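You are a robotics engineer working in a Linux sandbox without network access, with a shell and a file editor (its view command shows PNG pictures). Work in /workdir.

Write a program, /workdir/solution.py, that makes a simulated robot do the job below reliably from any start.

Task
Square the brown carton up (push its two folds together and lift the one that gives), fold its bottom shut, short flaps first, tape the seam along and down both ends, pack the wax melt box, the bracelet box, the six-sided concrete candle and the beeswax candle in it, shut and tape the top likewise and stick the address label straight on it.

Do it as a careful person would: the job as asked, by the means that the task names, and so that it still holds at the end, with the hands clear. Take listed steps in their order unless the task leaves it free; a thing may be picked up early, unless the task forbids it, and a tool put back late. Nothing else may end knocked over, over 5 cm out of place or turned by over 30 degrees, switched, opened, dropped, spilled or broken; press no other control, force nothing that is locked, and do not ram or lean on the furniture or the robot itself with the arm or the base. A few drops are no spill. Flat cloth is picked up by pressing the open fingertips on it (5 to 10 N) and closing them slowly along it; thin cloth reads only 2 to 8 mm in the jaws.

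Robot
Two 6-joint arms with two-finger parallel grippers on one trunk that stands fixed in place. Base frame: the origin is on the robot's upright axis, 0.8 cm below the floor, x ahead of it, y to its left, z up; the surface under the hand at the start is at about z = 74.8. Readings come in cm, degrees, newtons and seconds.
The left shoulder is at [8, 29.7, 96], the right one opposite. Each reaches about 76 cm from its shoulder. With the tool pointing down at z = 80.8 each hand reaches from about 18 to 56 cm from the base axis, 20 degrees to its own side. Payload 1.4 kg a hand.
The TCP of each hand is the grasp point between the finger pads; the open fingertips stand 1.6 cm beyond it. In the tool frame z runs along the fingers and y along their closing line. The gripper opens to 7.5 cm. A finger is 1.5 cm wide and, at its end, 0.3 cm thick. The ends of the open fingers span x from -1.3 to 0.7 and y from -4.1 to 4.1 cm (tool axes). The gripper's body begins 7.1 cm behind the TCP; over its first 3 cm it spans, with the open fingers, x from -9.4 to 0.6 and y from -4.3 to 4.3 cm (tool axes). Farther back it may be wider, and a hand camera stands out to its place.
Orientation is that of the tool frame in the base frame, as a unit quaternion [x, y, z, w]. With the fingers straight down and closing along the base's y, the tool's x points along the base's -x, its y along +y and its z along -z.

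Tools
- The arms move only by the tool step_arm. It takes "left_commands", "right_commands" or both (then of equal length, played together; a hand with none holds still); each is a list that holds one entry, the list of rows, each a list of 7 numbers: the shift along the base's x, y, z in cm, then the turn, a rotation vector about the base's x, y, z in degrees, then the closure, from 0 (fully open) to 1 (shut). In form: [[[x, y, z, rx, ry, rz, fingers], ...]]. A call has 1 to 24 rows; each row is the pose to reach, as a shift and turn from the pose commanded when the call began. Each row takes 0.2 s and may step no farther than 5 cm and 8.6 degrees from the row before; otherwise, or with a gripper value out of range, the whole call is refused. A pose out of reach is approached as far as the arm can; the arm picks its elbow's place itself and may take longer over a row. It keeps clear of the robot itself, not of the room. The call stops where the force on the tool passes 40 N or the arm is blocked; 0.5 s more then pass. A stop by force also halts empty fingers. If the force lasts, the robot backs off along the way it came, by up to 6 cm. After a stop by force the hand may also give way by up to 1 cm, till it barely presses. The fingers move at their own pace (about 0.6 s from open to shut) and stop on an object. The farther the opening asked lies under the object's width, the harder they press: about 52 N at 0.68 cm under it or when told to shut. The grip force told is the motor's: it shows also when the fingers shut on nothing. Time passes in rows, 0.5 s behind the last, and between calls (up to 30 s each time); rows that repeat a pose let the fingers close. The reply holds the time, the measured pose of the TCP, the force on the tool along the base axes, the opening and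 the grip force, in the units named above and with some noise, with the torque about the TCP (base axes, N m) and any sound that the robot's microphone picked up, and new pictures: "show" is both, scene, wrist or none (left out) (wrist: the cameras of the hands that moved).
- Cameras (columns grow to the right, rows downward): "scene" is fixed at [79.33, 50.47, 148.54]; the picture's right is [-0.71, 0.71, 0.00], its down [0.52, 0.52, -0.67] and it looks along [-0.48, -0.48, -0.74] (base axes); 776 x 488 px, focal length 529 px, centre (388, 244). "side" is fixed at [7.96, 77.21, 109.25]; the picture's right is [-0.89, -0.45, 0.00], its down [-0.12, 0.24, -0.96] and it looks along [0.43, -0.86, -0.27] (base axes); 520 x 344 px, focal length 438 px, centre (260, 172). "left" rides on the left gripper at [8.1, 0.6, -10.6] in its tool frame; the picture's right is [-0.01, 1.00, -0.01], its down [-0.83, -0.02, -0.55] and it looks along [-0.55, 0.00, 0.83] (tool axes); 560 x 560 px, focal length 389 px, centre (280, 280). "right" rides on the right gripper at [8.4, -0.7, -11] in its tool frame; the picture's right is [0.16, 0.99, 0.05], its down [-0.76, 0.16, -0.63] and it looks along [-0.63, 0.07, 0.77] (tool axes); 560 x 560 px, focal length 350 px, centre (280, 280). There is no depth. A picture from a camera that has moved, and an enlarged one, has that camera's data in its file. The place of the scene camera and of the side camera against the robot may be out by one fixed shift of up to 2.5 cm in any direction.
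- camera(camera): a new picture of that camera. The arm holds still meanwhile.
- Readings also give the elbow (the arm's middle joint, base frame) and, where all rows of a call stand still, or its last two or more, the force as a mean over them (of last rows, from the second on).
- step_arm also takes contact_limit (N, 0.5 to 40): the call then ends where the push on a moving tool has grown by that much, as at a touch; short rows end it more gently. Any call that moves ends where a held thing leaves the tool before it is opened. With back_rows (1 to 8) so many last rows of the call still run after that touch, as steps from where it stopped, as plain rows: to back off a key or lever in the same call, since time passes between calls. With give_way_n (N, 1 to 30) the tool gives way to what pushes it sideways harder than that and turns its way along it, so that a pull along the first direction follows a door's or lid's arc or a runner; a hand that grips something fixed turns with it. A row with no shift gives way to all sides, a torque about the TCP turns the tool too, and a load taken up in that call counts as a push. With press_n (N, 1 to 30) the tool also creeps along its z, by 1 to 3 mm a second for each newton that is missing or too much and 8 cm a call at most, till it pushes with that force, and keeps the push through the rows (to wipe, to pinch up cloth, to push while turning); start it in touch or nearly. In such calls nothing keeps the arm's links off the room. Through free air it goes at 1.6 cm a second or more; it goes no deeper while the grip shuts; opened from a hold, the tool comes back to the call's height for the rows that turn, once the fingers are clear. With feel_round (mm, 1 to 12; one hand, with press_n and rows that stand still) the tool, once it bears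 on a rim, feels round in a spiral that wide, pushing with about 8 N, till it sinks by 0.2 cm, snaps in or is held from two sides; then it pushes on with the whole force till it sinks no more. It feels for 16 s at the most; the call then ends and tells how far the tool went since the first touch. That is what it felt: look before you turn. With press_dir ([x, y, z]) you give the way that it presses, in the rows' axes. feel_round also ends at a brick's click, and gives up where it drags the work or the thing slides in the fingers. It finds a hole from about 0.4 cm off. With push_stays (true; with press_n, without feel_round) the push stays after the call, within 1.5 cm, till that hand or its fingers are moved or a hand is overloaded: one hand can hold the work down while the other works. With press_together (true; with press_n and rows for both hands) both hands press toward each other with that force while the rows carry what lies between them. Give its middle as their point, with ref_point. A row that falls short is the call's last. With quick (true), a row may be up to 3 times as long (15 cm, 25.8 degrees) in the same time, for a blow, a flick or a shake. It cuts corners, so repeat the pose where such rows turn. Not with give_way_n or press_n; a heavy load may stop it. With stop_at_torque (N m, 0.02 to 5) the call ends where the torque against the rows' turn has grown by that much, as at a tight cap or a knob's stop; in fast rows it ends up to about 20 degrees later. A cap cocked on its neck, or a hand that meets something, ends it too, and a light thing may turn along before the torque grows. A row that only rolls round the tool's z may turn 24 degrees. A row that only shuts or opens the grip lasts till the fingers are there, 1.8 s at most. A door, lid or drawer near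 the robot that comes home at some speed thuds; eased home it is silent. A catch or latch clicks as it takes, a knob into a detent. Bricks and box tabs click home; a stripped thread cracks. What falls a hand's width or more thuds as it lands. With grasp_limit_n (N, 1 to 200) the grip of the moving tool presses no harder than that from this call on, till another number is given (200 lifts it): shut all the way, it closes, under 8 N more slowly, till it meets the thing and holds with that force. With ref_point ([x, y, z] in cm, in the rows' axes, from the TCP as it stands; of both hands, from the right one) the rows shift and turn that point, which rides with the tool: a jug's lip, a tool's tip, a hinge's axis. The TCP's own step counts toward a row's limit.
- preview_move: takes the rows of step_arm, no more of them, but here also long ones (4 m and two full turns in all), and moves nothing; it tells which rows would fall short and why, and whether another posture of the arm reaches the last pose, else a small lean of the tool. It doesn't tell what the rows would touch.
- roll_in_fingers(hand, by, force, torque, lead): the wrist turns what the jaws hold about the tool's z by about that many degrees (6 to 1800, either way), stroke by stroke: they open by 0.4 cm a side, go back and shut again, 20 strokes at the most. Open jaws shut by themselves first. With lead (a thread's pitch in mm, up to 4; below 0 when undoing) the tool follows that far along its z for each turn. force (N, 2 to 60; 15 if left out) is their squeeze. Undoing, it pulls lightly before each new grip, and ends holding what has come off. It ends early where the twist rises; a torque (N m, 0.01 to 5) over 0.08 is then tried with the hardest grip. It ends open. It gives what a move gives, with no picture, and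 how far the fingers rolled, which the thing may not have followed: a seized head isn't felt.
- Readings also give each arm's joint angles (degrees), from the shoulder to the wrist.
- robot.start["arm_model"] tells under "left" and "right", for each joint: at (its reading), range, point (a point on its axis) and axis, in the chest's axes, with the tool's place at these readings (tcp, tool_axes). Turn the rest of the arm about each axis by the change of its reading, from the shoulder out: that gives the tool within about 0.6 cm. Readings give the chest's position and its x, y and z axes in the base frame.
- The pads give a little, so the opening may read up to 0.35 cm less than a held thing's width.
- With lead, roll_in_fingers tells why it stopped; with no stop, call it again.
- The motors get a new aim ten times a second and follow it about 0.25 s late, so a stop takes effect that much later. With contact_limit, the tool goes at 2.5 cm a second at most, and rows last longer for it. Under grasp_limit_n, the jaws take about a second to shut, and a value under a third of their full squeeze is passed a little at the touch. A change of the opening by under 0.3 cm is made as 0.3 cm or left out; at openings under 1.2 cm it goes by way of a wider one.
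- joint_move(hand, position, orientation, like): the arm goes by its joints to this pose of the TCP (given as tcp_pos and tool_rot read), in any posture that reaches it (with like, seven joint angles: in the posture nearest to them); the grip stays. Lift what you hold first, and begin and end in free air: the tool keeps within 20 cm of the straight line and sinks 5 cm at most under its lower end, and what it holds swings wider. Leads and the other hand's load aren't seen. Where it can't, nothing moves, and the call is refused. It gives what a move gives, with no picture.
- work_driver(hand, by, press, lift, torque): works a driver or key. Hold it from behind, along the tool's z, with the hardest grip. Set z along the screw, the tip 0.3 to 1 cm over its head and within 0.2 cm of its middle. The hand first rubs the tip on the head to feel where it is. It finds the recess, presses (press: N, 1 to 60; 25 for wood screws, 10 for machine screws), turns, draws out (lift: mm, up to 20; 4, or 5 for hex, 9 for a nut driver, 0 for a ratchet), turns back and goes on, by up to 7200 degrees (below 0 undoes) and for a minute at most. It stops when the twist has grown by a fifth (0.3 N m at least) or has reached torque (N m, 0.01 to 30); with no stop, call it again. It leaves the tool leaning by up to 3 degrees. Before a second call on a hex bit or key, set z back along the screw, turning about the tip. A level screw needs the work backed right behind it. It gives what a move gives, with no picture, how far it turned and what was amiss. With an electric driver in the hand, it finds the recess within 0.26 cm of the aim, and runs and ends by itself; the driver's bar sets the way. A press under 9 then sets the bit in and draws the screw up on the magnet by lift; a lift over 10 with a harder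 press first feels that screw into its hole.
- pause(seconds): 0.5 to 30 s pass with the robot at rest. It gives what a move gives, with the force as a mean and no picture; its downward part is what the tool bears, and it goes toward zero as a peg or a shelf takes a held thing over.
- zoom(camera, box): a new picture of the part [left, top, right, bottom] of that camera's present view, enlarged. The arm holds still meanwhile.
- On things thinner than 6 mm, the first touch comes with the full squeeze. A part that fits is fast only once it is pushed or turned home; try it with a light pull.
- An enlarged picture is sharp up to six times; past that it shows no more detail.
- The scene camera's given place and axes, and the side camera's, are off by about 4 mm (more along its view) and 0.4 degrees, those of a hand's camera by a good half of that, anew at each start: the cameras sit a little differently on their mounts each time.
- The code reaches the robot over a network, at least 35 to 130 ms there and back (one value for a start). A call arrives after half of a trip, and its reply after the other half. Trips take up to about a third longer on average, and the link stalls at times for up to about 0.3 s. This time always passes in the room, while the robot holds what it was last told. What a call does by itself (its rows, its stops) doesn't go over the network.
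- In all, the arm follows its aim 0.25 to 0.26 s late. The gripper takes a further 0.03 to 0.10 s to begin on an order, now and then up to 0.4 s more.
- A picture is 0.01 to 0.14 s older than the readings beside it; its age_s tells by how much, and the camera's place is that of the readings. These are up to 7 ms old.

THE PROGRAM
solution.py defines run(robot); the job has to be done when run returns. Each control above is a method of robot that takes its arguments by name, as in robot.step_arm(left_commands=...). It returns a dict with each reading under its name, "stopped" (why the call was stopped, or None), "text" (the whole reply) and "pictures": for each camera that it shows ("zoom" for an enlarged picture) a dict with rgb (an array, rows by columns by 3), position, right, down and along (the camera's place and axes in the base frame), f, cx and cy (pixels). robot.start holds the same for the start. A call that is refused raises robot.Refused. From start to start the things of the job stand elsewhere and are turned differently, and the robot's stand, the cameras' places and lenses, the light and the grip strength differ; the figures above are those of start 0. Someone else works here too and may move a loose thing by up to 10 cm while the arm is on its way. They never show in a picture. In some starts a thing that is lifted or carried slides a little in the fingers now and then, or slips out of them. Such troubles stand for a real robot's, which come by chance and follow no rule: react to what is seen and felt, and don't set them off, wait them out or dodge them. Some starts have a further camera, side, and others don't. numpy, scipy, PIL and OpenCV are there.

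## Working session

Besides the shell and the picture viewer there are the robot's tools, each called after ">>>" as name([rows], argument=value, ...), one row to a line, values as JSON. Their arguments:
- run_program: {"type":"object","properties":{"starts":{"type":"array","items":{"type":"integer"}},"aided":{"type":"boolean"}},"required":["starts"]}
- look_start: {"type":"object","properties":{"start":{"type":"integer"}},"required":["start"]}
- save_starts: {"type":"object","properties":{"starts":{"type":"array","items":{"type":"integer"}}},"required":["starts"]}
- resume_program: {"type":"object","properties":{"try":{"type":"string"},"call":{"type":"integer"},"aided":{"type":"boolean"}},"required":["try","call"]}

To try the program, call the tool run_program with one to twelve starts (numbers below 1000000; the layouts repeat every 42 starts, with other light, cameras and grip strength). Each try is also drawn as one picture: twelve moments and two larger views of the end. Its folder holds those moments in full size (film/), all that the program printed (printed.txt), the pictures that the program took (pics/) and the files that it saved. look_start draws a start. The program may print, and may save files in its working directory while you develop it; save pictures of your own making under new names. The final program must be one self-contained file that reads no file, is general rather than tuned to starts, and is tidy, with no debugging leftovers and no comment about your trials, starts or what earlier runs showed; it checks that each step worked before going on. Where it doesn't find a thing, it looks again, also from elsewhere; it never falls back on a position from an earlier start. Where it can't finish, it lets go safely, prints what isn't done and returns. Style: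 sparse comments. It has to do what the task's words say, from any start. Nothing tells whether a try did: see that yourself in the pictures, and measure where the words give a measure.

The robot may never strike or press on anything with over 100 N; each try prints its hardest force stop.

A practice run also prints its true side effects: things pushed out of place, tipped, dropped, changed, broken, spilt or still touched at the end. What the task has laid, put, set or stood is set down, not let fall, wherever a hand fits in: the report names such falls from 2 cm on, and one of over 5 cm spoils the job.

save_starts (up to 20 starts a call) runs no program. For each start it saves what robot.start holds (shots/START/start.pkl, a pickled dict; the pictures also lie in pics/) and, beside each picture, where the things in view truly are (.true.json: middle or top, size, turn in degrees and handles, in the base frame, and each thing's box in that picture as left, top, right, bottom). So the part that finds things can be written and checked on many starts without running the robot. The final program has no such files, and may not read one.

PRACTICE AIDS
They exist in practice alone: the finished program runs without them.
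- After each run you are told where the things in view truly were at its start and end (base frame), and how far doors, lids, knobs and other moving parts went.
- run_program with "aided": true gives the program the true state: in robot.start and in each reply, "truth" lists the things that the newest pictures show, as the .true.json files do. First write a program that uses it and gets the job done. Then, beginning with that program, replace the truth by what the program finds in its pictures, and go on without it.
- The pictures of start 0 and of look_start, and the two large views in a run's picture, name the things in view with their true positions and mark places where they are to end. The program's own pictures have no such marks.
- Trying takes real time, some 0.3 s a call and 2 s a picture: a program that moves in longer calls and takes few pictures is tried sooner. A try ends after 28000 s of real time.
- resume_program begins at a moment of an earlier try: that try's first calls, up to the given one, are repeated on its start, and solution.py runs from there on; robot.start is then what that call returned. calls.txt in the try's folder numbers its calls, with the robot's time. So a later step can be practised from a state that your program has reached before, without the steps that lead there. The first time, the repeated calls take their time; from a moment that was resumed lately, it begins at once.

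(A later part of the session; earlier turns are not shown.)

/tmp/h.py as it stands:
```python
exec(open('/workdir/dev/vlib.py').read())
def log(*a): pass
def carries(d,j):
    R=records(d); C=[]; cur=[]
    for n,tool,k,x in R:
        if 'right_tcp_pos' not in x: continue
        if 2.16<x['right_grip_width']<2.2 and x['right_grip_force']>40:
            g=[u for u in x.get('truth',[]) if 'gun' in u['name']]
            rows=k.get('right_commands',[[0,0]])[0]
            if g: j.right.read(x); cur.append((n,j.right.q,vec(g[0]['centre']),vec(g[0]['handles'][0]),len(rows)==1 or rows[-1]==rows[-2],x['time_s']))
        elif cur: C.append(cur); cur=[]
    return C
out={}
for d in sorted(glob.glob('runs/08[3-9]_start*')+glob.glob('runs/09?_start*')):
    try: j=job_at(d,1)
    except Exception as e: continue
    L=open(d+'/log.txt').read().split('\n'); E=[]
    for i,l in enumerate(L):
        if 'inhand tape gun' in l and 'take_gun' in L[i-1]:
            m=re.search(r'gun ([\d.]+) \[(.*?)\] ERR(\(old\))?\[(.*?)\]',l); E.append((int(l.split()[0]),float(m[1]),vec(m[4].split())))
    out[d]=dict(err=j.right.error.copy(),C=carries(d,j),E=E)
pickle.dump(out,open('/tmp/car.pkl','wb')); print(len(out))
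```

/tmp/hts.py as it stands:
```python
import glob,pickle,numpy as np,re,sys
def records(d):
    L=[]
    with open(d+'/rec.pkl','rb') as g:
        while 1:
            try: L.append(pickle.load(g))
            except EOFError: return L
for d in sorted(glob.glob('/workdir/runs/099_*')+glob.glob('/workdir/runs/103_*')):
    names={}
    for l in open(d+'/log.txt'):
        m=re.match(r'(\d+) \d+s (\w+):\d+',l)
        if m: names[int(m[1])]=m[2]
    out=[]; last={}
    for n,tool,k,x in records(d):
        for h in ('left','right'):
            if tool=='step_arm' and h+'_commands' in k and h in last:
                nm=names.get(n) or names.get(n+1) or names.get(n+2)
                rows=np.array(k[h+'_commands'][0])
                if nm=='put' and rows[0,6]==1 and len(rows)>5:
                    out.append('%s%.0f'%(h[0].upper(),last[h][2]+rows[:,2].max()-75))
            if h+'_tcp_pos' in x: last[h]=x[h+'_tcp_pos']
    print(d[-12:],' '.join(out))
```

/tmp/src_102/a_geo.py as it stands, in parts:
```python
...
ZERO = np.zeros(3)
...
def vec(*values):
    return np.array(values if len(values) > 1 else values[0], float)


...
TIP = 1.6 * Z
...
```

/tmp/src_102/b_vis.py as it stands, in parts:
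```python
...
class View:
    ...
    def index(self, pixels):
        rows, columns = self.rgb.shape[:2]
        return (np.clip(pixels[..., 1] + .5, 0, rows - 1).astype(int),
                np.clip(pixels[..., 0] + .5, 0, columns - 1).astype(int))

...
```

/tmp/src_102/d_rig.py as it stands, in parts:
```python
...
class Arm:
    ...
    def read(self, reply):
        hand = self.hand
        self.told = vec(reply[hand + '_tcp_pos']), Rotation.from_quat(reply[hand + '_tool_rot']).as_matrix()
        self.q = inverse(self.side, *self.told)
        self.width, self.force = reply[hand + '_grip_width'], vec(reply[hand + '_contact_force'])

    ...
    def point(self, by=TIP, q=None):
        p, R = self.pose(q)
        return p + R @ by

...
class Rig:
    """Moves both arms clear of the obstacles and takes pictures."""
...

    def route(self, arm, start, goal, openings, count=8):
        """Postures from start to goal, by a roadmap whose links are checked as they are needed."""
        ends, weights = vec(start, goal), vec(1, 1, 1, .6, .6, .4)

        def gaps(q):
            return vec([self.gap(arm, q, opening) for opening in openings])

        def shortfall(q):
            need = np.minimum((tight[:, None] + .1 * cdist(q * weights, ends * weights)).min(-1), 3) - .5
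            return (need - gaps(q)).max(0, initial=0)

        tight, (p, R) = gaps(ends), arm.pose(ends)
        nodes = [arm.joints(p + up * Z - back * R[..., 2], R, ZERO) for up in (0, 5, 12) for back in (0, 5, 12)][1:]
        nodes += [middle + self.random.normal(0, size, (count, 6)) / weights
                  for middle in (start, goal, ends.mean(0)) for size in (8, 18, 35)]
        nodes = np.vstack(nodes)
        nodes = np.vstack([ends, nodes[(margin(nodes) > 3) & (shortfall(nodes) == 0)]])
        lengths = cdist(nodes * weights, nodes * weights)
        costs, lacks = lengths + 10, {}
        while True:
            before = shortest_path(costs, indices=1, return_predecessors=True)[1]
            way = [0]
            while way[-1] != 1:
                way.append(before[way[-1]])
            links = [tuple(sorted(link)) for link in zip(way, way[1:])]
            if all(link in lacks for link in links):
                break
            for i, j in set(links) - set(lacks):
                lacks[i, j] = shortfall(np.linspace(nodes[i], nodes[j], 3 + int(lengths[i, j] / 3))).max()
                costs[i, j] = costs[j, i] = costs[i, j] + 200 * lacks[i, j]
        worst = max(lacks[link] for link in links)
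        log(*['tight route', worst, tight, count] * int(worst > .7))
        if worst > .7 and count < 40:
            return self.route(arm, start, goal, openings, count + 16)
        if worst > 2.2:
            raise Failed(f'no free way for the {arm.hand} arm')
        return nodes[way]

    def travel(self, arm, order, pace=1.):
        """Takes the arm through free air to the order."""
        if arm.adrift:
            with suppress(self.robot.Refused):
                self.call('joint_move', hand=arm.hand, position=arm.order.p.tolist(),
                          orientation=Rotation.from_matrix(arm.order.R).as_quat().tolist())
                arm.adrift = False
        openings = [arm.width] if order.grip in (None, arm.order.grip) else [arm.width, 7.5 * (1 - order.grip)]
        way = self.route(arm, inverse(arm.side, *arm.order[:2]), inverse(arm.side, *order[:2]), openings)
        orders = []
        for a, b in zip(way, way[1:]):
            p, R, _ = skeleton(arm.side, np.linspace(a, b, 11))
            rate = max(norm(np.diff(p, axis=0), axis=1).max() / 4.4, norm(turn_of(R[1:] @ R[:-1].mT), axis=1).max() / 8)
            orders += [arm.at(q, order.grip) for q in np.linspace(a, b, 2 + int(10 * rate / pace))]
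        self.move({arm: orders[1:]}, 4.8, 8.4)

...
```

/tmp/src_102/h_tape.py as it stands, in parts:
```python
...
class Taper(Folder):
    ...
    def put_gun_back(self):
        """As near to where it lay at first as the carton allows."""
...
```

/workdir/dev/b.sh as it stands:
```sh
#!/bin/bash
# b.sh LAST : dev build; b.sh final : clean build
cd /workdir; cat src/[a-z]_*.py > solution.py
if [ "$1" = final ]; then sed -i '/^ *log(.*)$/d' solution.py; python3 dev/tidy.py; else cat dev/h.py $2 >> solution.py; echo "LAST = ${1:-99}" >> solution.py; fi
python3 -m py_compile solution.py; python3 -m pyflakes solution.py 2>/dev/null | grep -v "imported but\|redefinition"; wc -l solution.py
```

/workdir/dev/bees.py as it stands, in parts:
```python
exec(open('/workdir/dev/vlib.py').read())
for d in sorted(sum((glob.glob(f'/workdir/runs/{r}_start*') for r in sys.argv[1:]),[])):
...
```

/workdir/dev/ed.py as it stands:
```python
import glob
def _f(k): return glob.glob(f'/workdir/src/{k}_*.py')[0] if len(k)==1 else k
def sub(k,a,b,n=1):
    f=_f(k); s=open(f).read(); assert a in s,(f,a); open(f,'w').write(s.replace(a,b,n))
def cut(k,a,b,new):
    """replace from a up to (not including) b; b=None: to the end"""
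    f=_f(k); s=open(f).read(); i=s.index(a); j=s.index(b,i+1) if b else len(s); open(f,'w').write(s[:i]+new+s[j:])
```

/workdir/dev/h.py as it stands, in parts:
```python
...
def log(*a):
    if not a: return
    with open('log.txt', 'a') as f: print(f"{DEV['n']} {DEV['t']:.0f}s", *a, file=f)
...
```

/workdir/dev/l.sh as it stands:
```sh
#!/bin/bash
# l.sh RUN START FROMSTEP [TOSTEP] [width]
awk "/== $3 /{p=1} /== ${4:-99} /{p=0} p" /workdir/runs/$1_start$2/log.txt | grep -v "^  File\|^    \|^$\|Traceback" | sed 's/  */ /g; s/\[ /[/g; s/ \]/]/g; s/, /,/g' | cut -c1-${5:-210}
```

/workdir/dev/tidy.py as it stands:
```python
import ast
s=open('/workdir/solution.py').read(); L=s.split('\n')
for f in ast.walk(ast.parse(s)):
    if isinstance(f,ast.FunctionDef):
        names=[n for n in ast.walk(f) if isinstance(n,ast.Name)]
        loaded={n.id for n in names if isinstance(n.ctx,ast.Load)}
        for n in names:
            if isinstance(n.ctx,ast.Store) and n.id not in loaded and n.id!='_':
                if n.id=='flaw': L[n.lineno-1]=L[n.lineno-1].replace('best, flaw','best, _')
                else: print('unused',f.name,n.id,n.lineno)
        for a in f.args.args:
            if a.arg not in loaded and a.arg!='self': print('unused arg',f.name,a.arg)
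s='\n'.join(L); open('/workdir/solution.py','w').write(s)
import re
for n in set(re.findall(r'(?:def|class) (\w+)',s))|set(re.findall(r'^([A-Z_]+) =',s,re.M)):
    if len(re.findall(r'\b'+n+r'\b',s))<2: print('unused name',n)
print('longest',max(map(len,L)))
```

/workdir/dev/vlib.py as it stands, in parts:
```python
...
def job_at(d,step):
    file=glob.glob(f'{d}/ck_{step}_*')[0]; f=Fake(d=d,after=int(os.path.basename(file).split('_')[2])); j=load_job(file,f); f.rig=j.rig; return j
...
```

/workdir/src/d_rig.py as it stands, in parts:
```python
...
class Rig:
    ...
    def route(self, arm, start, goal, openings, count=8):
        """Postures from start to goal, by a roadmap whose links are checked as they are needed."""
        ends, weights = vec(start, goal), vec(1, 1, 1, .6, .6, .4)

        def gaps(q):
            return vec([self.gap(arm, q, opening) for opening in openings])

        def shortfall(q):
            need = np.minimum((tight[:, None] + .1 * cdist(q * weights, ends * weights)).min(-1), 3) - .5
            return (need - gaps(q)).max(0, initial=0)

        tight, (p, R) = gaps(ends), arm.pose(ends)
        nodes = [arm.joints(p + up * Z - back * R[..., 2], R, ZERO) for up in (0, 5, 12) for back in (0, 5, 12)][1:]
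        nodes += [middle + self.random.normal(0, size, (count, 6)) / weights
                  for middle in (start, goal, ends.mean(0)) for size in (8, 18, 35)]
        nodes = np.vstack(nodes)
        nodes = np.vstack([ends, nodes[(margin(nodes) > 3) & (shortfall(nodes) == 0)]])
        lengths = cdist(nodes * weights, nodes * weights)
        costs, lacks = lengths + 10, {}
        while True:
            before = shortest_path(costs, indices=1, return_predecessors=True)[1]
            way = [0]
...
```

```bash
cd /workdir; sed -i "s/r'(\\\\d+) \\\\d+s (\\\\w+):\\\\d+'/r'(\\\\d+) \\\\d+s +(\\\\w+):\\\\d+'/" /tmp/hts.py; grep -n "re.match" /tmp/hts.py; python3 /tmp/hts.py; python3 - <<'EOF'
import cv2,glob,numpy as np
ims=[cv2.imread(sorted(glob.glob(f'/workdir/runs/{d}/film/*.png'))[-1]) for d in ('081_start65','088_start123','092_start155')]
cv2.imwrite('/tmp/o.png',np.hstack([cv2.resize(i,(520,327)) for i in ims]))
EOF
```

```text
11:        m=re.match(r'(\d+) \d+s +(\w+):\d+',l)
099_start153 L15 L10 L8 L6 L7 L5 R18 R18 R7 R31 R20 R6 R29 R18 R7 R19 R17 R7 R39 R23 R6 R30 R31 R5 R55 R39 R16 R5 R28 R13 R5
099_start155 L18 L5 L6 L4 R21 R5 R27 R5 R28 R49 R20 R5 R21 R5
099_start171 L8 L7 L6 L12 L6 R8 R6 R29 R23 R6 L12 L7 L8 R29 R6 R8 R7
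099_start172 L11 L9 L6 L5 R9 R5 R28 R40 R5 R28 R14 R5 R11 R5
099_start173 L12 L11 L7 L8 L6 R25 R7 R29 R17 R7 R40 R46 R7 R21 R8
099_start174 L7 L12 L6 R19 R15 R7 R34 R15 R6 R27 R23 R7 R27 R28 R7
099_start175 L10 L9 L6 L12 L5 L7 L6 R6 R5 R28 R10 R4 L7 L6 R24 R5 R9 R4
099_start176 L9 L7 L10 L8 R20 R7 R35 R31 R6 R37 R24 R6 R20 R6
099_start177 L9 L7 L12 L7 R8 R6 R43 R26 R7 L8 R35 R15 R6 R8 R7
099_start178 L11 L9 L7 L5 L7 L6 R8 R5 R28 R18 R5 R25 R21 R5 R7 R5
099_start179 L8 L7 L9 L8 L11 L10 R10 R7
099_start180 L19 L6 L10 L5 R18 R6 R32 R19 R6 R40 R31 R6 R14 R6
103_start153 L15 L8 L7 L7 L5 R19 R16 R7 R34 R24 R7 L7 L6 L7 L7 L7 L7 L7 L10 L9 R24 R21 R7 R18 R18 R8
103_start181 L7 L11 L6 R7 R6 R38 R35 R6 R23 R14 R6 R7 R6
103_start182 L8 L7 L7 L6 R15 R6 R35 R31 R6 L19 L6 R42 R26 R6 R7 R5
103_start183 L18 L6 R16 R5 R29 R5 R32 R19 R5 R20 R6
103_start184 L10 L8 L7 L9 L7 R9 R7 R29 R7 L8 L7 R32 R28 R7 R9 R7
103_start185 L10 L9 L8 L6 L5 R5 R30 R21 R6 R25 R28 R6 R5
103_start186 L10 L9 L7 L7 L6 L6 L16 L6 R12 R6 R31 R38 R6 R31 R23 R6 R20 R6
103_start187 L14 L6 L7 L6 R36 R21 R6 R24 R27 R6
103_start188 L7 L6 L12 L4 R7 R6 R33 R27 R6 L7 R25 R6 R8 R6
103_start189 L11 L5 R25 R15 R5 R35 R43 R6 R30 R15 R5 R18
103_start190 L11 L9 L7 L5 R16 R17 R5 R28 R16 R5 R45 R32 R5 R19 R19 R6
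103_start191 L12 L10 L8 L6 R9 R7 R33 R21 R7 R28 R7 R12 R6
```

View /tmp/o.png

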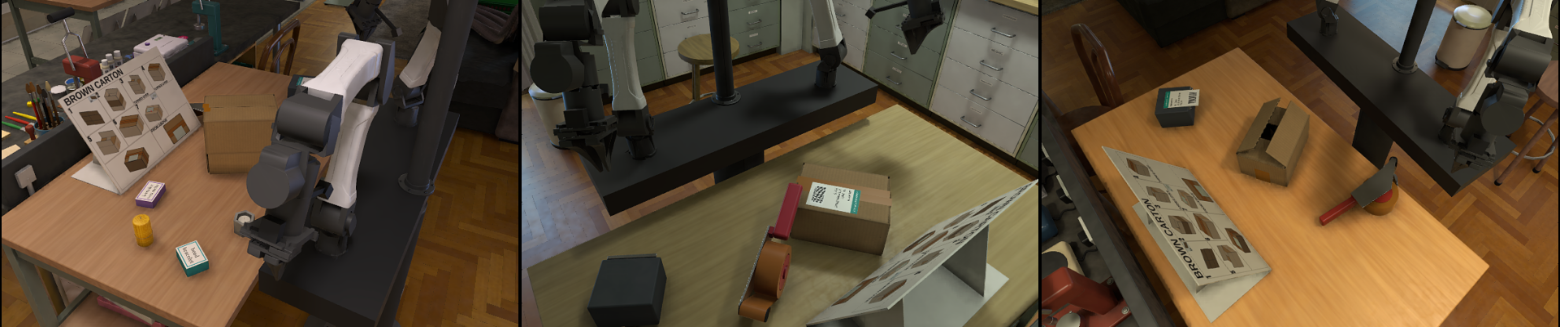

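```bash
cd /workdir; python3 - <<'EOF'
import glob,re,numpy as np
rows=[]
for f in sorted(glob.glob('runs/*/log.txt')):
    if int(f[5:8])<84: continue
    t=open(f).read()
    m=re.findall(r's label (\S+) (\S+) (\S+) (-?1\.0) (\S+) \[',t); s=re.findall(r'stuck (\S+) \[(.*?)\] (\S+)',t)
    w=re.findall(r'take_label:\d+ R\[.*?\] F\[.*?\] w(\S+)',t)
    if m and s: rows.append((float(m[-1][2]),float(m[-1][1]),float(m[-1][3]),round(float(s[0][2]),1),s[0][1].split()[:2],w[-3:],f[5:-8]))
rows.sort()
for dip in (8,12,16,22):
    R=[r for r in rows if r[0]==dip]
    if R: print(dip,len(R),'mean',np.mean([r[3] for r in R]).round(1),'sd',np.std([r[3] for r in R]).round(1))
for r in rows:
    if abs(r[3])>2.5 or r[0]==22 or float(r[5][0])>.06: print(r)
EOF
```

```text
12 60 mean 0.1 sd 0.8
16 18 mean 0.7 sd 0.8
22 10 mean -1.7 sd 4.6
(12.0, 20.0, 1.0, 1.4, ['-1.94', '-2.89'], ['0.08', '0.06', '0.06'], '092_start149')
(12.0, 25.0, 1.0, -1.2, ['-2.13', '-3.56'], ['0.08', '0.03', '0.03'], '091_start139')
(12.0, 35.0, 1.0, 1.4, ['-1.93', '-3.03'], ['0.07', '0.05', '0.05'], '091_start124')
(12.0, 55.0, 1.0, -0.2, ['-1.4', '-3.3'], ['0.07', '0.04', '0.04'], '088_start110')
(12.0, 55.0, 1.0, 0.0, ['-1.44', '-3.19'], ['0.07', '0.04', '0.04'], '092_start152')
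(22.0, -45.0, -1.0, -1.3, ['-1.72', '-2.91'], ['0.05', '0.04', '0.04'], '088_start123')
(22.0, -45.0, -1.0, -0.2, ['-2.', '-3.58'], ['0.03', '0.03', '0.03'], '088_start165')
(22.0, 25.0, 1.0, -1.0, ['-1.66', '-2.98'], ['0.03', '0.02', '0.02'], '099_start174')
(22.0, 25.0, 1.0, -0.1, ['-2.24', '-2.94'], ['0.04', '0.00', '0.00'], '090_start132')
(22.0, 25.0, 1.0, 0.1, ['-1.12', '-2.9'], ['0.08', '0.02', '0.02'], '084_start27')
(22.0, 25.0, 1.0, 0.1, ['-2.09', '-2.61'], ['0.03', '0.03', '0.03'], '099_start155')
(22.0, 25.0, 1.0, 0.8, ['-1.27', '-2.83'], ['0.27', '0.02', '0.02'], '089_start111')
(22.0, 25.0, 1.0, 0.9, ['-1.36', '-3.02'], ['0.07', '0.03', '0.03'], '090_start126')
(22.0, 30.0, 1.0, -15.2, ['0.22', '-4.94'], ['0.08', '0.03', '0.03'], '103_start153')
(22.0, 45.0, 1.0, -0.7, ['-1.73', '-2.92'], ['0.03', '0.03', '0.03'], '089_start113')
```

```bash
cd /workdir; cat > /tmp/rt.py <<'EOF'
exec(open('/workdir/dev/vlib.py').read())
import inspect
def log(*a): pass
src=open('/workdir/src/d_rig.py').read(); i=src.index('    def route('); k=src.index('    def travel(')
import textwrap
base=textwrap.dedent(src[i:k])
def variant(code):
    g=dict(globals()); exec(code.replace('self.route(','route(self,'),g); return g['route']
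low=base.replace("costs, lacks = lengths + 10, {}","heights = np.maximum(0, arm.point(TIP, nodes)[:, 2] - p[:, 2].min())\n    costs, lacks = lengths * (1 + np.add.outer(heights, heights) / 20) + 10, {}")
low2=low.replace("for up in (0, 5, 12) for back in (0, 5, 12)][1:]","for up in (0, 2, 5, 8, 12) for back in (0, 5, 12)][1:]")
V=[('base',variant(base),8),('dense',variant(base),40),('low',variant(low),24),('low40',variant(low),40),('low2',variant(low2),24)]
class Done(Exception): pass
_route=Rig.route
def spy(self,arm,start,goal,openings,count=8):
    if arm.weight:
        o=''
        for name,f,c in V:
            hs=[];t=time.time()
            for rep in range(3):
                w=f(self,arm,start,goal,openings,c); q=np.vstack([np.linspace(a,b,12) for a,b in zip(w,w[1:])]); hs.append(arm.point(TIP,q)[:,2].max()-75)
            o+=' %s %s %.1fs |'%(name,vec(hs).round(),(time.time()-t)/3)
        print(CUR,o,flush=True); raise Done
    return variant(base)(self,arm,start,goal,openings,count)
Rig.route=spy
for CUR in ('103_start189','103_start190','103_start183','103_start186','099_start173','099_start174','099_start176'):
    j=job_at('/workdir/runs/'+CUR,17)
    try: j.put_gun_back()
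    except Done: pass
    except Exception as e: print(CUR,repr(e))
EOF
python3 /tmp/rt.py
```

```text
103_start189 Failed('the tape gun is not in the fingers')
103_start190  base [27. 54. 52.] 0.5s | dense [48. 36. 28.] 1.6s | low [25. 21. 25.] 1.2s | low40 [18. 21. 33.] 2.7s | low2 [22. 18. 23.] 1.4s |
103_start183  base [6. 6. 6.] 0.0s | dense [6. 6. 6.] 0.2s | low [6. 6. 6.] 0.1s | low40 [6. 6. 6.] 0.1s | low2 [6. 6. 6.] 0.1s |
103_start186  base [13. 20. 28.] 0.2s | dense [12. 17. 13.] 0.3s | low [15. 15. 16.] 0.3s | low40 [12. 13.  9.] 0.3s | low2 [12.  9. 10.] 0.3s |
099_start173 IndexError('list index out of range')
099_start174  base [88. 38. 15.] 0.4s | dense [19. 19. 29.] 0.4s | low [22. 23. 18.] 0.8s | low40 [11. 22. 23.] 0.8s | low2 [25. 42. 28.] 1.7s |
099_start176  base [7. 7. 7.] 0.0s | dense [7. 7. 7.] 0.1s | low [7. 7. 7.] 0.1s | low40 [7. 7. 7.] 0.1s | low2 [7. 7. 7.] 0.1s |
```

```bash
cd /workdir; sed -n 40,172p src/i_pack.py; sed -e "s/nm=='put' and/nm in ('lower_in','stow','lower_into','take_gun','label','set_in','put_in') and/; s/'%s%.0f'%(h\[0\].upper()/'%s%.0f'%(nm[:2]/" /tmp/hts.py > /tmp/hts2.py; python3 /tmp/hts2.py
```

```text
                for arm in self.rig.arms}
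        aims[self.right] += [pinch_right_flap(TALL), above(pinch_right_flap(TALL), 5)]
        aims[self.left] += [Aim(vec(5 * end, 0, z), leaning(-12, 90 + 90 * end, 90 + 90 * end)) for end in (-1, 1) for z in (2, 19)]
        cost = norm((sites - vec(44, 2, self.level, 45)) / vec(10, 10, 1, 30), axis=1)
        flared = seen_from_base(sites[:, None], Aim(FOOTPRINT * (1.7, 1, 0), np.eye(3))).point
        cost += sum(lack(norm(flared - good.x[:3], axis=-1).min(1), 7) for good in self.goods) / 3
        return self.choose_site(sites, cost, FOOTPRINT, aims)

    def open_top(self):
        """Bends the short flaps outward, which leaves room for the hand."""
        carton, arms = self.carton, self.rig.arms
        self.watch(*arms)
        self.carry(self.packing_site())

        def both(*stages):
            return {arm: [push_short_flap(arm.side, TALL, *stage, -1) for stage in stages] for arm in arms}

        for _ in range(3):
            for arm, (aim,) in both((9, 0, 10)).items():
                self.go(arm, carton.x, aim)
            self.play(carton.x, both(*SPREAD_FLAP), .7)
            self.rig.wait(6)
            self.play(carton.x, both((-80, 0, 4.5), (-40, 0, 6), (-20, 0, 10)), 1.5)
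            carton.x[[NEAR_FLAP, FAR_FLAP]] = -60
            self.watch(*arms)
            if carton.x[[NEAR_FLAP, FAR_FLAP]].max() < -45:
                return
        raise Failed('the top flaps do not stay open')

    def slot(self, good):
        """The boxes go on each other at the far end, the concrete candle to the near end, the tall one between."""
        lower, upper, concrete, _ = self.goods
        furthest = LONG / 2 - .7 - good.length / 2
        if good is lower:
            return vec(furthest, -.5, FLOOR)
        if good is upper:
            return vec(min(furthest, lower.packed[0]), lower.packed[1], FLOOR + lower.height)
        if good is concrete:
            return vec(-furthest, -1.8, FLOOR)
        return vec((concrete.packed[0] + lower.packed[0]) / 2 - 1.3, 1.5, FLOOR)

    def plan_packing(self, good):
        """A grasp, the grasp once the good is lifted, the cant to set it down with, and its slot."""
        arm, box, tall = self.left, good.period == 180, good.height > good.length
        if good.x[5]:
            return self.restage(good)
        tilts, alongs = grid(range(-25, 16, 5), np.linspace(0, .33, 4) * good.length if box else [0])
        rolls, cants = grid(range(0, 360, good.period), (0, -10, 10) if box else [0])
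        up = grasp_on(good, *np.broadcast_arrays(tilts[:, None], rolls, cants, alongs[:, None]))
        picks = self.grasp_flaws(good, good.x, up, self.screens(good)) + abs(cants) / 20
        g, way, x, y, lean = grid(range(len(tilts)), np.add.outer((0, 180), [0] if box else (0, -10, 10)),
                                  np.linspace(-.9, .9, 7) if tall else (0, -.3), (0, -.5, .5, -1, 1),
                                  [0] if tall else (0, -6, 6, -11, 11))
        g = g.astype(int)
        k, ideal = picks.argmin(1)[g], self.slot(good)
        slots = np.c_[ideal + np.c_[x * np.sign(ideal[0]), y, 0 * x], way - rolls[k]]
        leans = lean[:, None] * toward(rolls[k])
        down = canted(good, grasp_on(good, tilts[g], rolls[k], 0, alongs[g]), leans)
        sites = self.carton.site_of(slots)
        q = postures(arm, sites, [above(down, height) for height in (0, 4, 8, 12)])
        cost = picks.min(1)[g] + abs(y) / 4 + alongs[g] / 10 + abs(tilts[g]) / 100 + abs(lean) / 25
        cost += 2 * lack(self.room_for(good, sites, dots(self.screens(good, self.carton))), 1.8) if tall else abs(x)
        best, flaw = self.rig.choose({arm: q}, cost, 1.3, opening=good.width + .6, shape=self.screens(good), alone=True)
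        g, k = g[best], k[best]
        log('pack', good.name, slots[best], 'flaw %.1f pick %.1f' % (flaw, picks[g, k]), margin(q[best]).round(), self.rig.gap(arm, q[best], good.width + .6, self.screens(good), True), tilts[g], alongs[g], cants[k], lean[best], self.room_for(good, sites[best], dots(self.screens(good, self.carton))).round(1))
        if picks[g, k] + flaw > 3 and not good.restaged or picks[g, k] > HOPELESS:
            return self.restage(good)
        return (*(grasp_on(good, tilts[g], rolls[k], cant, alongs[g]) for cant in (cants[k], 0)), leans[best], slots[best])

    def follow_carton(self):
        for good in self.goods:
            if good.packed is not None:
                good.x[:4] = self.carton.site_of(good.packed)

    def pack_one(self, good):
        carton, arm = self.carton, self.left
        _, grasp, lean, slot = self.pick(good, lambda: self.plan_packing(good))
        leaned, flaps = canted(good, grasp, lean), carton.x[5:]
        for _ in range(3):
            before = carton.x
            self.go(arm, carton.site_of(slot), above(leaned, OVER_FLAPS - slot[2]), .7)
            self.watch()
            carton.x[5:] = flaps
            if norm((carton.x - before)[:2]) < 1:
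                break
        self.play(carton.site_of(slot), {arm: [above(leaned, 12.5 - slot[2])]}, 1.5)
        grasp = canted(good, self.in_hand(good, grasp), lean)
        found = fit(standing_carton, carton.x, STANDING_SPREAD, [self.rig.view(arm)], .8, slack=.3)
        log('refine', found.evidence, found.x - carton.x, miss(carton, found.x))
        if found.evidence > .35:
            carton.x = np.r_[found.x[:5], flaps]
        self.follow_carton()
        self.lower_into_slot(good, grasp, slot)

    def lower_into_slot(self, good, grasp, slot):
        """The low goods are drawn up to the end walls, to leave room for the tall one."""
        carton, arm = self.carton, self.left
        site, hover, low = carton.site_of(slot), above(grasp, 11.5 - slot[2]), above(grasp, .25)
        self.play(site, {arm: [hover]})
        track = self.settle(arm, site, hover)
        self.play(track, {arm: [low]}, contact_limit=22)
        log('lag', (arm.point(PAD) - seen_from_base(site, low).point) @ spin(carton.x[3]))
        if self.short_of(arm, site, low) > .8:
            self.play(track, {arm: [hover]}, 1.5)
            raise Failed(f'the {good.name} does not get down to its place')
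        tuck = np.r_[.5 * np.sign(slot[0]) * toward(carton.x[3]), 0] * (good.height < good.length)
        self.play(track + tuck, {arm: [low]})
        self.release(good, site + tuck, good.width + 1)
        good.packed = carton.slot_of(good.x)
        self.play(track, {arm: [hover]}, 1.5)
        close_view = self.rig.view(arm)
        self.play(track, {arm: [above(grasp, OVER_FLAPS - slot[2] - grasp.point[2])]}, 2)
        if not self.recognise(good, [close_view, self.rig.look(arm, good.middle, 30, 75)], 3):
            raise Failed(f'the {good.name} is not where it was set down')
        good.packed = carton.slot_of(good.x)
        log('packed', good.packed, slot)

    def pack(self):
        self.clear_long_flaps(15)
        self.rig.stand_by(self.right)
        for good in self.goods:
            good.restaged &= self.rig.attempt < 2
            if good.packed is None:
                self.pack_one(good)
        self.things = [thing for thing in self.things if thing not in self.goods]

    def fold_top_short_flaps(self):
        self.watch(*self.rig.arms)
        self.clear_long_flaps()
        if not any(self.bend_short_flaps(angle, 8) > 48 for angle in (100, 106, 110)):
            raise Failed('the short flaps do not stay folded')

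    def plan_label(self, top):
099_start153 ta34 ta44 ta43 ta62 ta45 ta41 ta43 ta34 ta37 ta39 ta46 ta45
099_start155 ta37 ta39 ta27 ta27 la18 la18 la28 la15 la15 la14 la16
099_start171 ta29 ta36 ta35 ta36 la19 la19 la29 la17 la17 la17 la18
099_start172 ta38 ta36 ta35 ta40 la20 la19 la28 la15 la15 la14 la16
099_start173 ta43 ta49 ta37 la21 la21 la28 la17 la16 la16 la17
099_start174 ta44 ta41 ta34 ta30 la21 la20 la28 la17 la16 la16 la17
099_start175 ta37 ta40 ta31 ta35 la18 la17 la28 la16 la16 la16 la17
099_start176 ta42 ta40 ta33 ta32 la19 la19 la28 la18 la17 la17 la19
099_start177 ta37 ta30 la33 la21 la28 la17 la17 la16 la17
099_start178 ta33 ta35 ta23 ta28 la18 la18 la29 la16 la15 la15 la16
099_start179 
099_start180 ta41 ta39 ta36 ta51 la19 la19 la28 la16 la15 la15 la16
103_start153 ta36 ta56 ta46 ta30 ta50 ta44 la22 la22 la28 la17 la16 la16 la17
103_start181 ta35 ta28 la20 la19 la29 la16 la16 la16 la17
103_start182 ta45 ta39 ta33 ta31 la24 la19 la27 la16 la15 la15 la16
103_start183 ta39 ta41 ta28 ta28 la19 la19 la27 la16 la16 la15 la17
103_start184 ta40 ta39 ta40 ta34 la21 la20 la28 la17 la17 la17 la18
103_start185 ta35 ta28 la19 la18 la27 la15 la15 la15 la15
103_start186 ta40 ta49 ta46 ta34 la27 la19 la28 la16 la16 la15 la17
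103_start187 ta35 ta28 la30 la25 la19 la28 la16 la15 la15 la16
103_start188 ta35 ta28 la19 la19 la28 la16 la16 la16 la17
103_start189 ta48 ta50 ta37 ta33 la25 la20 la28 la15 la15 la15 la16
103_start190 ta28 ta39 ta30 ta35 la31 la18 la29 la17 la16 la16 la17
103_start191 ta48 ta41 ta34 ta34 la23 la21 la19 la29 la18 la17 la17 la18
```

```bash
cd /workdir; cat > /tmp/e3.py <<'EOF'
exec(open('/workdir/dev/ed.py').read())
sub('d','''by a roadmap whose links are checked as they are needed."""''','''by a roadmap whose links are checked as they are needed. A heavy load stays low."""''')
sub('d',"self.random.normal(0, size, (count, 6)) / weights","self.random.normal(0, size, (count + 24 * bool(arm.weight), 6)) / weights")
sub('d','''        costs, lacks = lengths + 10, {}
''','''        lifts = arm.weight * np.maximum(0, arm.point(ZERO, nodes)[:, 2] - p[:, 2].min())
        costs, lacks = lengths * (1 + np.add.outer(lifts, lifts) / 80) + 10, {}
''')
EOF
python3 /tmp/e3.py; dev/l.sh 103 189 12 13 200 | sed -n 18,50p;  dev/l.sh 103 184 10 11 200 | grep -n "" | sed -n '/^[0-9]*:45[0-9] /,/^[0-9]*:47[5-9] /p'
```

```text
514 1032s trap_short_flaps:1838 R[56.4 -3.4 96.4] F[-7 0 0] w0.00 m18 C[45.6,4.0,79.0] y34 t90 w-/90 B-,90,90,90 T94,90,-9,-1 
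515 1036s trap_short_flaps:1839 R[54. -0.4 92.5] F[8 -2 5] w0.00 m18 gap2.8 C[45.6,4.0,79.0] y34 t90 w-/90 B-,90,90,90 T94,90,-9,26 
519 1039s trap_short_flaps:1840 !!STOP row 1 (row 1: the arm would meet the other arm; short by 1.1 cm and 0.0 degrees) L[52. 2.3 86.1] F[7 -7 -1] w0.00 m16 gap2.8 C[45.6,4.0,79.0] y34 t90 w-/90 B-,90
519 1039s !!TROUBLE row 1 (row 1: the arm would meet the other arm; short by 1.1 cm and 0.0 degrees)
520 1042s withdraw:2417 R[56.9 -9.2 99.5] F[-11 3 -1] w0.00 m12 C[45.4,4.1,79.0] y35 t90 w-/90 B-,90,90,90 T76,78,-9,10 
521 1045s withdraw:2417 L[50.5 1. 97.6] F[-5 6 -3] w0.00 m12 C[45.4,4.1,79.0] y35 t90 w90/90 B-,90,90,- T74,70,-9,9 
523 1048s look:865 L[46.4 4.6 100.4] F[9 -6 3] w0.00 m10 C[45.4,4.1,79.0] y35 t90 w90/90 B-,-,90,90 T74,70,-9,9 
525 1050s look:865 R[52.9 -13.3 96.5] F[1 0 -2] w0.00 m13 C[45.4,4.1,79.0] y35 t90 w90/90 B90,-,-,90 T74,70,-9,9 
527 1050s watch 0.58 [49.5 -2.4 73.6 34.4 89.8 -8.8 75.4 7.4 69.9 90.] ERR[-0.3 -0.1 0.3] -1 C[45.4,4.1,79.0] y35 t90 w90/90 B90,-,-,90 T74,70,-9,9
527 1050s site [51. -2. 73.64 33.] flaw 0.0 cost 0.5 [32. 11. 44.] [57. 40. 19. 24. 32. 28. 13. 13. 13. 13. 12. 10. 26.]
528 1056s stand_by:812 L[27.5 42.4 101.] F[2 3 4] w0.00 m11 C[45.4,4.1,79.0] y35 t90 w90/90 B90,-,-,90 T74,70,-9,9 
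530 1062s carry:1783 R[51.7 -8.7 94.5] F[0 0 2] w4.98 m15 C[45.4,4.1,79.0] y35 t90 w90/90 B90,-,-,90 T74,70,-9,9 
531 1064s carry:1784 R[54. -7.7 88.6] F[0 0 4] w4.98 m60 C[45.4,4.1,79.0] y35 t90 w90/90 B90,-,-,90 T74,70,-9,9 
532 1067s take:1218 R[54.2 -7.7 88.5] F[0 0 1] w0.27 m60 C[45.4,4.1,79.0] y35 t90 w90/90 B90,-,-,90 T71,67,-9,7 
533 1069s carry:1787 R[55.2 -7.4 88.5] F[-2 -1 3] w0.29 m59 C[46.2,4.2,79.0] y36 t90 w90/90 B90,-,-,90 T69,65,-9,7 
534 1070s carry:1789 R[55.2 -7.3 88.5] F[6 2 2] w0.29 m60 C[46.2,4.2,79.0] y36 t90 w90/90 B90,-,-,90 T69,65,-9,7 
535 1071s release:1229 R[55.1 -7.4 88.5] F[5 2 0] w3.99 m60 C[46.2,4.2,79.0] y36 t90 w90/90 B90,-,-,90 T69,65,-9,7 
536 1073s carry:1791 R[53.2 -8.5 94.4] F[0 1 -3] w3.99 m58 C[46.2,4.2,79.0] y36 t90 w90/90 B90,-,-,90 T69,65,-9,7 
537 1076s look:865 L[41.4 2.7 97.2] F[-4 2 0] w0.00 m23 C[46.2,4.2,79.0] y36 t90 w90/90 B90,-,-,90 T69,65,-9,7 
539 1078s look:865 R[43.5 -10.6 96.9] F[-1 0 -5] w3.99 m33 C[46.2,4.2,79.0] y36 t90 w90/90 B90,-,90,- T69,65,-9,7 
541 1078s watch 0.56 [50.4 -2.1 73.6 35.2 89.9 -8.6 69.7 6.6 66.5 90.] ERR[-0.2 -0. 0.3] -1 C[46.2,4.2,79.0] y36 t90 w90/90 B90,-,90,- T69,65,-9,7
542 1082s stand_by:812 R[28. -42.7 101.1] F[3 -2 3] w3.99 m21 C[46.2,4.2,79.0] y36 t90 w90/90 B90,-,90,- T69,65,-9,7 
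544 1089s trap_short_flaps:1836 L[54.8 3.1 94.5] F[-7 8 -2] w0.00 m14 C[46.2,4.2,79.0] y36 t90 w-/90 B-,90,90,90 T69,65,-9,7 
545 1093s trap_short_flaps:1837 L[53.4 2.8 84.5] F[2 2 8] w0.00 m14 C[46.2,4.2,79.0] y36 t90 w-/90 B-,90,90,90 T94,89,-9,8 
546 1097s trap_short_flaps:1838 R[56.7 -2.1 96.4] F[-11 -1 0] w0.00 m18 C[46.2,4.2,79.0] y36 t90 w-/90 B-,90,90,90 T94,89,-9,8 
547 1100s trap_short_flaps:1839 R[54.7 0.1 92.2] F[10 -3 3] w0.00 m18 gap2.7 C[46.2,4.2,79.0] y36 t90 w-/90 B-,90,90,90 T94,89,-9,29 
549 1105s trap_short_flaps:1840 L[45.9 7.1 95.1] F[5 -7 1] w0.00 m16 C[46.2,4.2,79.0] y36 t90 w90/90 B-,90,-,90 T85,84,-9,29 
550 1109s trap_short_flaps:1841 R[51.8 4.7 85.4] F[-10 0 5] w0.00 m20 gap2.9 C[45.4,5.7,79.0] y37 t90 w-/90 B-,90,90,90 T89,89,-9,77 
552 1118s trap_short_flaps:1843 R[53.9 2.1 94.9] F[1 0 -3] w0.00 m20 C[45.7,5.0,79.0] y36 t90 w90/90 B-,90,-,90 T86,86,-9,41 
554 1121s look:865 L[41.7 3.2 97.8] F[6 -6 3] w0.00 m25 C[45.7,5.0,79.0] y36 t90 w90/90 B-,90,-,90 T86,86,-9,41 
556 1123s look:865 R[52.7 -12.8 91.1] F[8 -3 -3] w0.00 m10 C[45.7,5.0,79.0] y36 t90 w90/90 B90,-,-,90 T86,86,-9,41 
558 1123s watch 0.56 [49.9 -1.4 73.6 36. 89.8 -9. 85.6 42.4 86.4 90.] ERR[-0.3 -0.2 0.3] 0 C[45.7,5.0,79.0] y36 t90 w90/90 B90,-,-,90 T86,86,-9,41
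560 1132s lower_right_flap:1853 R[50.8 -9.4 91.3] F[5 0 2] w0.00 m0 C[45.7,5.0,79.0] y36 t90 w90/90 B90,-,-,90 T86,86,-9,41 
100:450 889s pack_one:2245 L[41.2 4.3 97.] F[8 -4 1] w5.07 m11 C[35.4,13.4,79.9] y69 t90 w88/92 B90,-,90,90 T-63,-63,0,0 
101:451 889s watch 0.53 [42.4 10.6 74.6 68.9 91.2 0.5 -63.4 0.5 -60. 90.] ERR[-0.2 -0.1 0.4] -0 C[35.4,13.4,79.9] y69 t90 w88/92 B90,-,90,90 T-63,-63,0,0
102:452 891s pack_one:2250 L[40.7 3.7 90.1] F[0 1 1] w5.07 m14 C[35.4,13.4,79.9] y69 t90 w88/92 B90,-,90,90 T-63,-,0,0 
103:453 891s inhand concrete candle 0.66 [-0.1 0. -0.2 0.1 -1.3 -0.1] ERR[0.1 -0.2 0.2] -9 k0.98
104:454 891s refine 0.47102667153818045 [0.03 -0.01 0. -0.47 0.51 1.4 -3.28 1.65 0. 0.] ERR[-0.1 -0.2 0.4] -1
105:455 893s lower_into_slot:2263 L[40.8 3.8 89.2] F[-1 -1 1] w5.07 m15 C[35.4,13.4,79.9] y69 t90 w88/92 B90,-,90,90 T-63,-,0,0 
106:456 894s settle:1210 L[40.9 3.6 88.9] F[-8 4 -2] w5.07 m15 C[35.4,13.4,79.9] y69 t90 w88/92 B90,-,90,90 T-63,-,0,0 
107:457 895s settle:1210 L[41.4 3.3 89.2] F[-6 5 -3] w5.07 m15 C[35.4,13.4,79.9] y69 t90 w88/92 B90,-,90,90 T-63,-,0,0 
108:458 896s settle:1210 L[41. 3.4 88.9] F[6 -2 -1] w5.07 m15 C[35.4,13.4,79.9] y69 t90 w88/92 B90,-,90,90 T-63,-,0,0 
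109:459 901s lower_into_slot:2265 L[40.9 3.4 78.6] F[0 -1 2] w5.07 m15 C[35.4,13.4,79.9] y69 t90 w88/92 B90,90,90,90 T-63,-,0,0 
110:459 901s lag [-0.05 0.13 0.04]
111:460 902s lower_into_slot:2271 L[40.7 3.1 78.5] F[-4 2 0] w5.07 m14 C[35.4,13.4,79.9] y69 t90 w88/92 B90,90,90,90 T-63,-,0,0 
112:461 902s release:1229 L[40.8 3. 78.6] F[-5 3 0] w5.97 m14 C[35.4,13.4,79.9] y69 t90 w88/92 B90,90,90,90 T-63,-,0,0 
113:462 905s lower_into_slot:2274 L[41.2 3. 88.9] F[0 -1 -2] w5.97 m15 C[35.4,13.4,79.9] y69 t90 w88/92 B90,90,90,90 T-63,-,0,0 
114:464 906s lower_into_slot:2276 L[41.4 3.1 94.] F[-1 -1 -2] w5.97 m15 C[35.4,13.4,79.9] y69 t90 w88/92 B90,-,90,90 T-63,-63,0,0 
115:465 908s look:865 L[38.3 3.1 95.2] F[7 -4 1] w5.97 m11 C[35.4,13.4,79.9] y69 t90 w88/92 B90,-,90,90 T-63,-63,0,0 
116:466 908s see concrete candle 0.41 [40.73 4.26 75.33 7.65 0. 0. 1.] ERR[-0.7 0.7 0.2] -1 k0.98
117:466 908s !!TROUBLE the concrete candle is not where it was set down
118:467 910s look:865 L[34.9 7.6 101.1] F[2 -2 0] w5.97 m15 C[35.4,13.4,79.9] y69 t90 w88/92 B90,-,90,- T-63,-63,0,0 
119:469 914s look:865 R[35.6 -2.3 98.7] F[-6 -2 -2] w0.00 m23 C[35.4,13.4,79.9] y69 t90 w88/92 B90,-,90,- T-63,-63,0,0 
120:471 914s watch 0.6 [42.7 10.8 74.6 68.6 91.4 0.8 -64. 0.2 -61.2 90.] ERR[0.1 0. 0.4] -0 C[35.4,13.4,79.9] y69 t90 w88/92 B90,-,90,- T-63,-63,0,0
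121:472 920s stand_by:812 R[18.7 -51.8 101.2] F[1 -2 3] w0.00 m21 C[35.4,13.4,79.9] y69 t90 w88/92 B90,-,90,- T-63,-63,0,0 
122:473 922s look:865 L[46.5 39. 88.9] F[-8 -1 -1] w5.97 m16 C[35.4,13.4,79.9] y69 t90 w-/92 B90,90,90,90 T-,-63,0,0 
123:475 922s see beeswax candle 0.7 [45.83 43.76 74.63 15.47 0. 0. 0.97] ERR[-0.1 -0.1 0.] 6 k0.96
```

```bash
cd /workdir; for s in 153 181 182 183 184 185 186 187 188 189 190 191; do echo "$s $(grep -h 's strip' runs/103_start$s/log.txt | awk '{printf "%.2f ",$4; for(i=5;i<NF;i++) printf "%s ",$i; printf "%.1f | ",$NF}')"; done; grep -c "tight route" runs/103_*/log.txt runs/099_*/log.txt | tr '\n' ' '
```

```text
153 0.74 [ 0.08 -0.1 0. ] -0.1 | 0.73 [-0.14 -0.07 0. ] -0.2 | 
181 0.73 [-0.07 -0.11 0. ] -0.2 | 0.74 [-0.11 -0.07 0. ] -0.0 | 
182 0.78 [ 0.1 -0.08 0. ] -0.5 | 0.77 [-0.01 -0.11 0. ] 0.0 | 
183 0.77 [ 0.04 -0.14 0. ] 0.1 | 0.77 [ 0.03 -0.13 0. ] 0.0 | 
184 0.76 [ 0.03 -0.24 0. ] -0.0 | 0.75 [-0.13 -0.11 0. ] -0.2 | 
185 0.74 [ 0.01 -0.09 0. ] -0.2 | 0.75 [-0.09 -0.15 0. ] -0.3 | 
186 0.80 [ 0.03 -0.06 0. ] -0.1 | 0.77 [ 0.11 -0.22 0. ] -0.2 | 
187 0.76 [-0.02 0.03 0. ] 0.1 | 0.79 [-0.07 -0.09 0. ] 0.2 | 
188 0.78 [ 0.01 -0.26 0. ] -0.3 | 0.76 [-0.04 -0.05 0. ] 0.1 | 
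189 0.76 [-0.04 -0.06 0. ] 0.1 | 0.76 [-0.02 -0.07 0. ] -0.1 | 
190 0.77 [ 0.04 -0.19 0. ] -0.1 | 0.77 [-0. -0.29 0. ] 0.2 | 
191 0.74 [ 0. -0.06 0. ] -0.3 | 0.77 [-0.1 -0.08 0. ] -0.2 | 
runs/103_start153/log.txt:1 runs/103_start181/log.txt:1 runs/103_start182/log.txt:0 runs/103_start183/log.txt:0 runs/103_start184/log.txt:0 runs/103_start185/log.txt:1 runs/103_start186/log.txt:0 runs/103_start187/log.txt:0 runs/103_start188/log.txt:0 runs/103_start189/log.txt:1 runs/103_start190/log.txt:1 runs/103_start191/log.txt:0 runs/099_start153/log.txt:1 runs/099_start155/log.txt:0 runs/099_start171/log.txt:0 runs/099_start172/log.txt:1 runs/099_start173/log.txt:0 runs/099_start174/log.txt:1 runs/099_start175/log.txt:1 runs/099_start176/log.txt:0 runs/099_start177/log.txt:1 runs/099_start178/log.txt:1 runs/099_start179/log.txt:0 runs/099_start180/log.txt:0 
```

```bash
cd /workdir; dev/b.sh
```

```text
2570 solution.py
```

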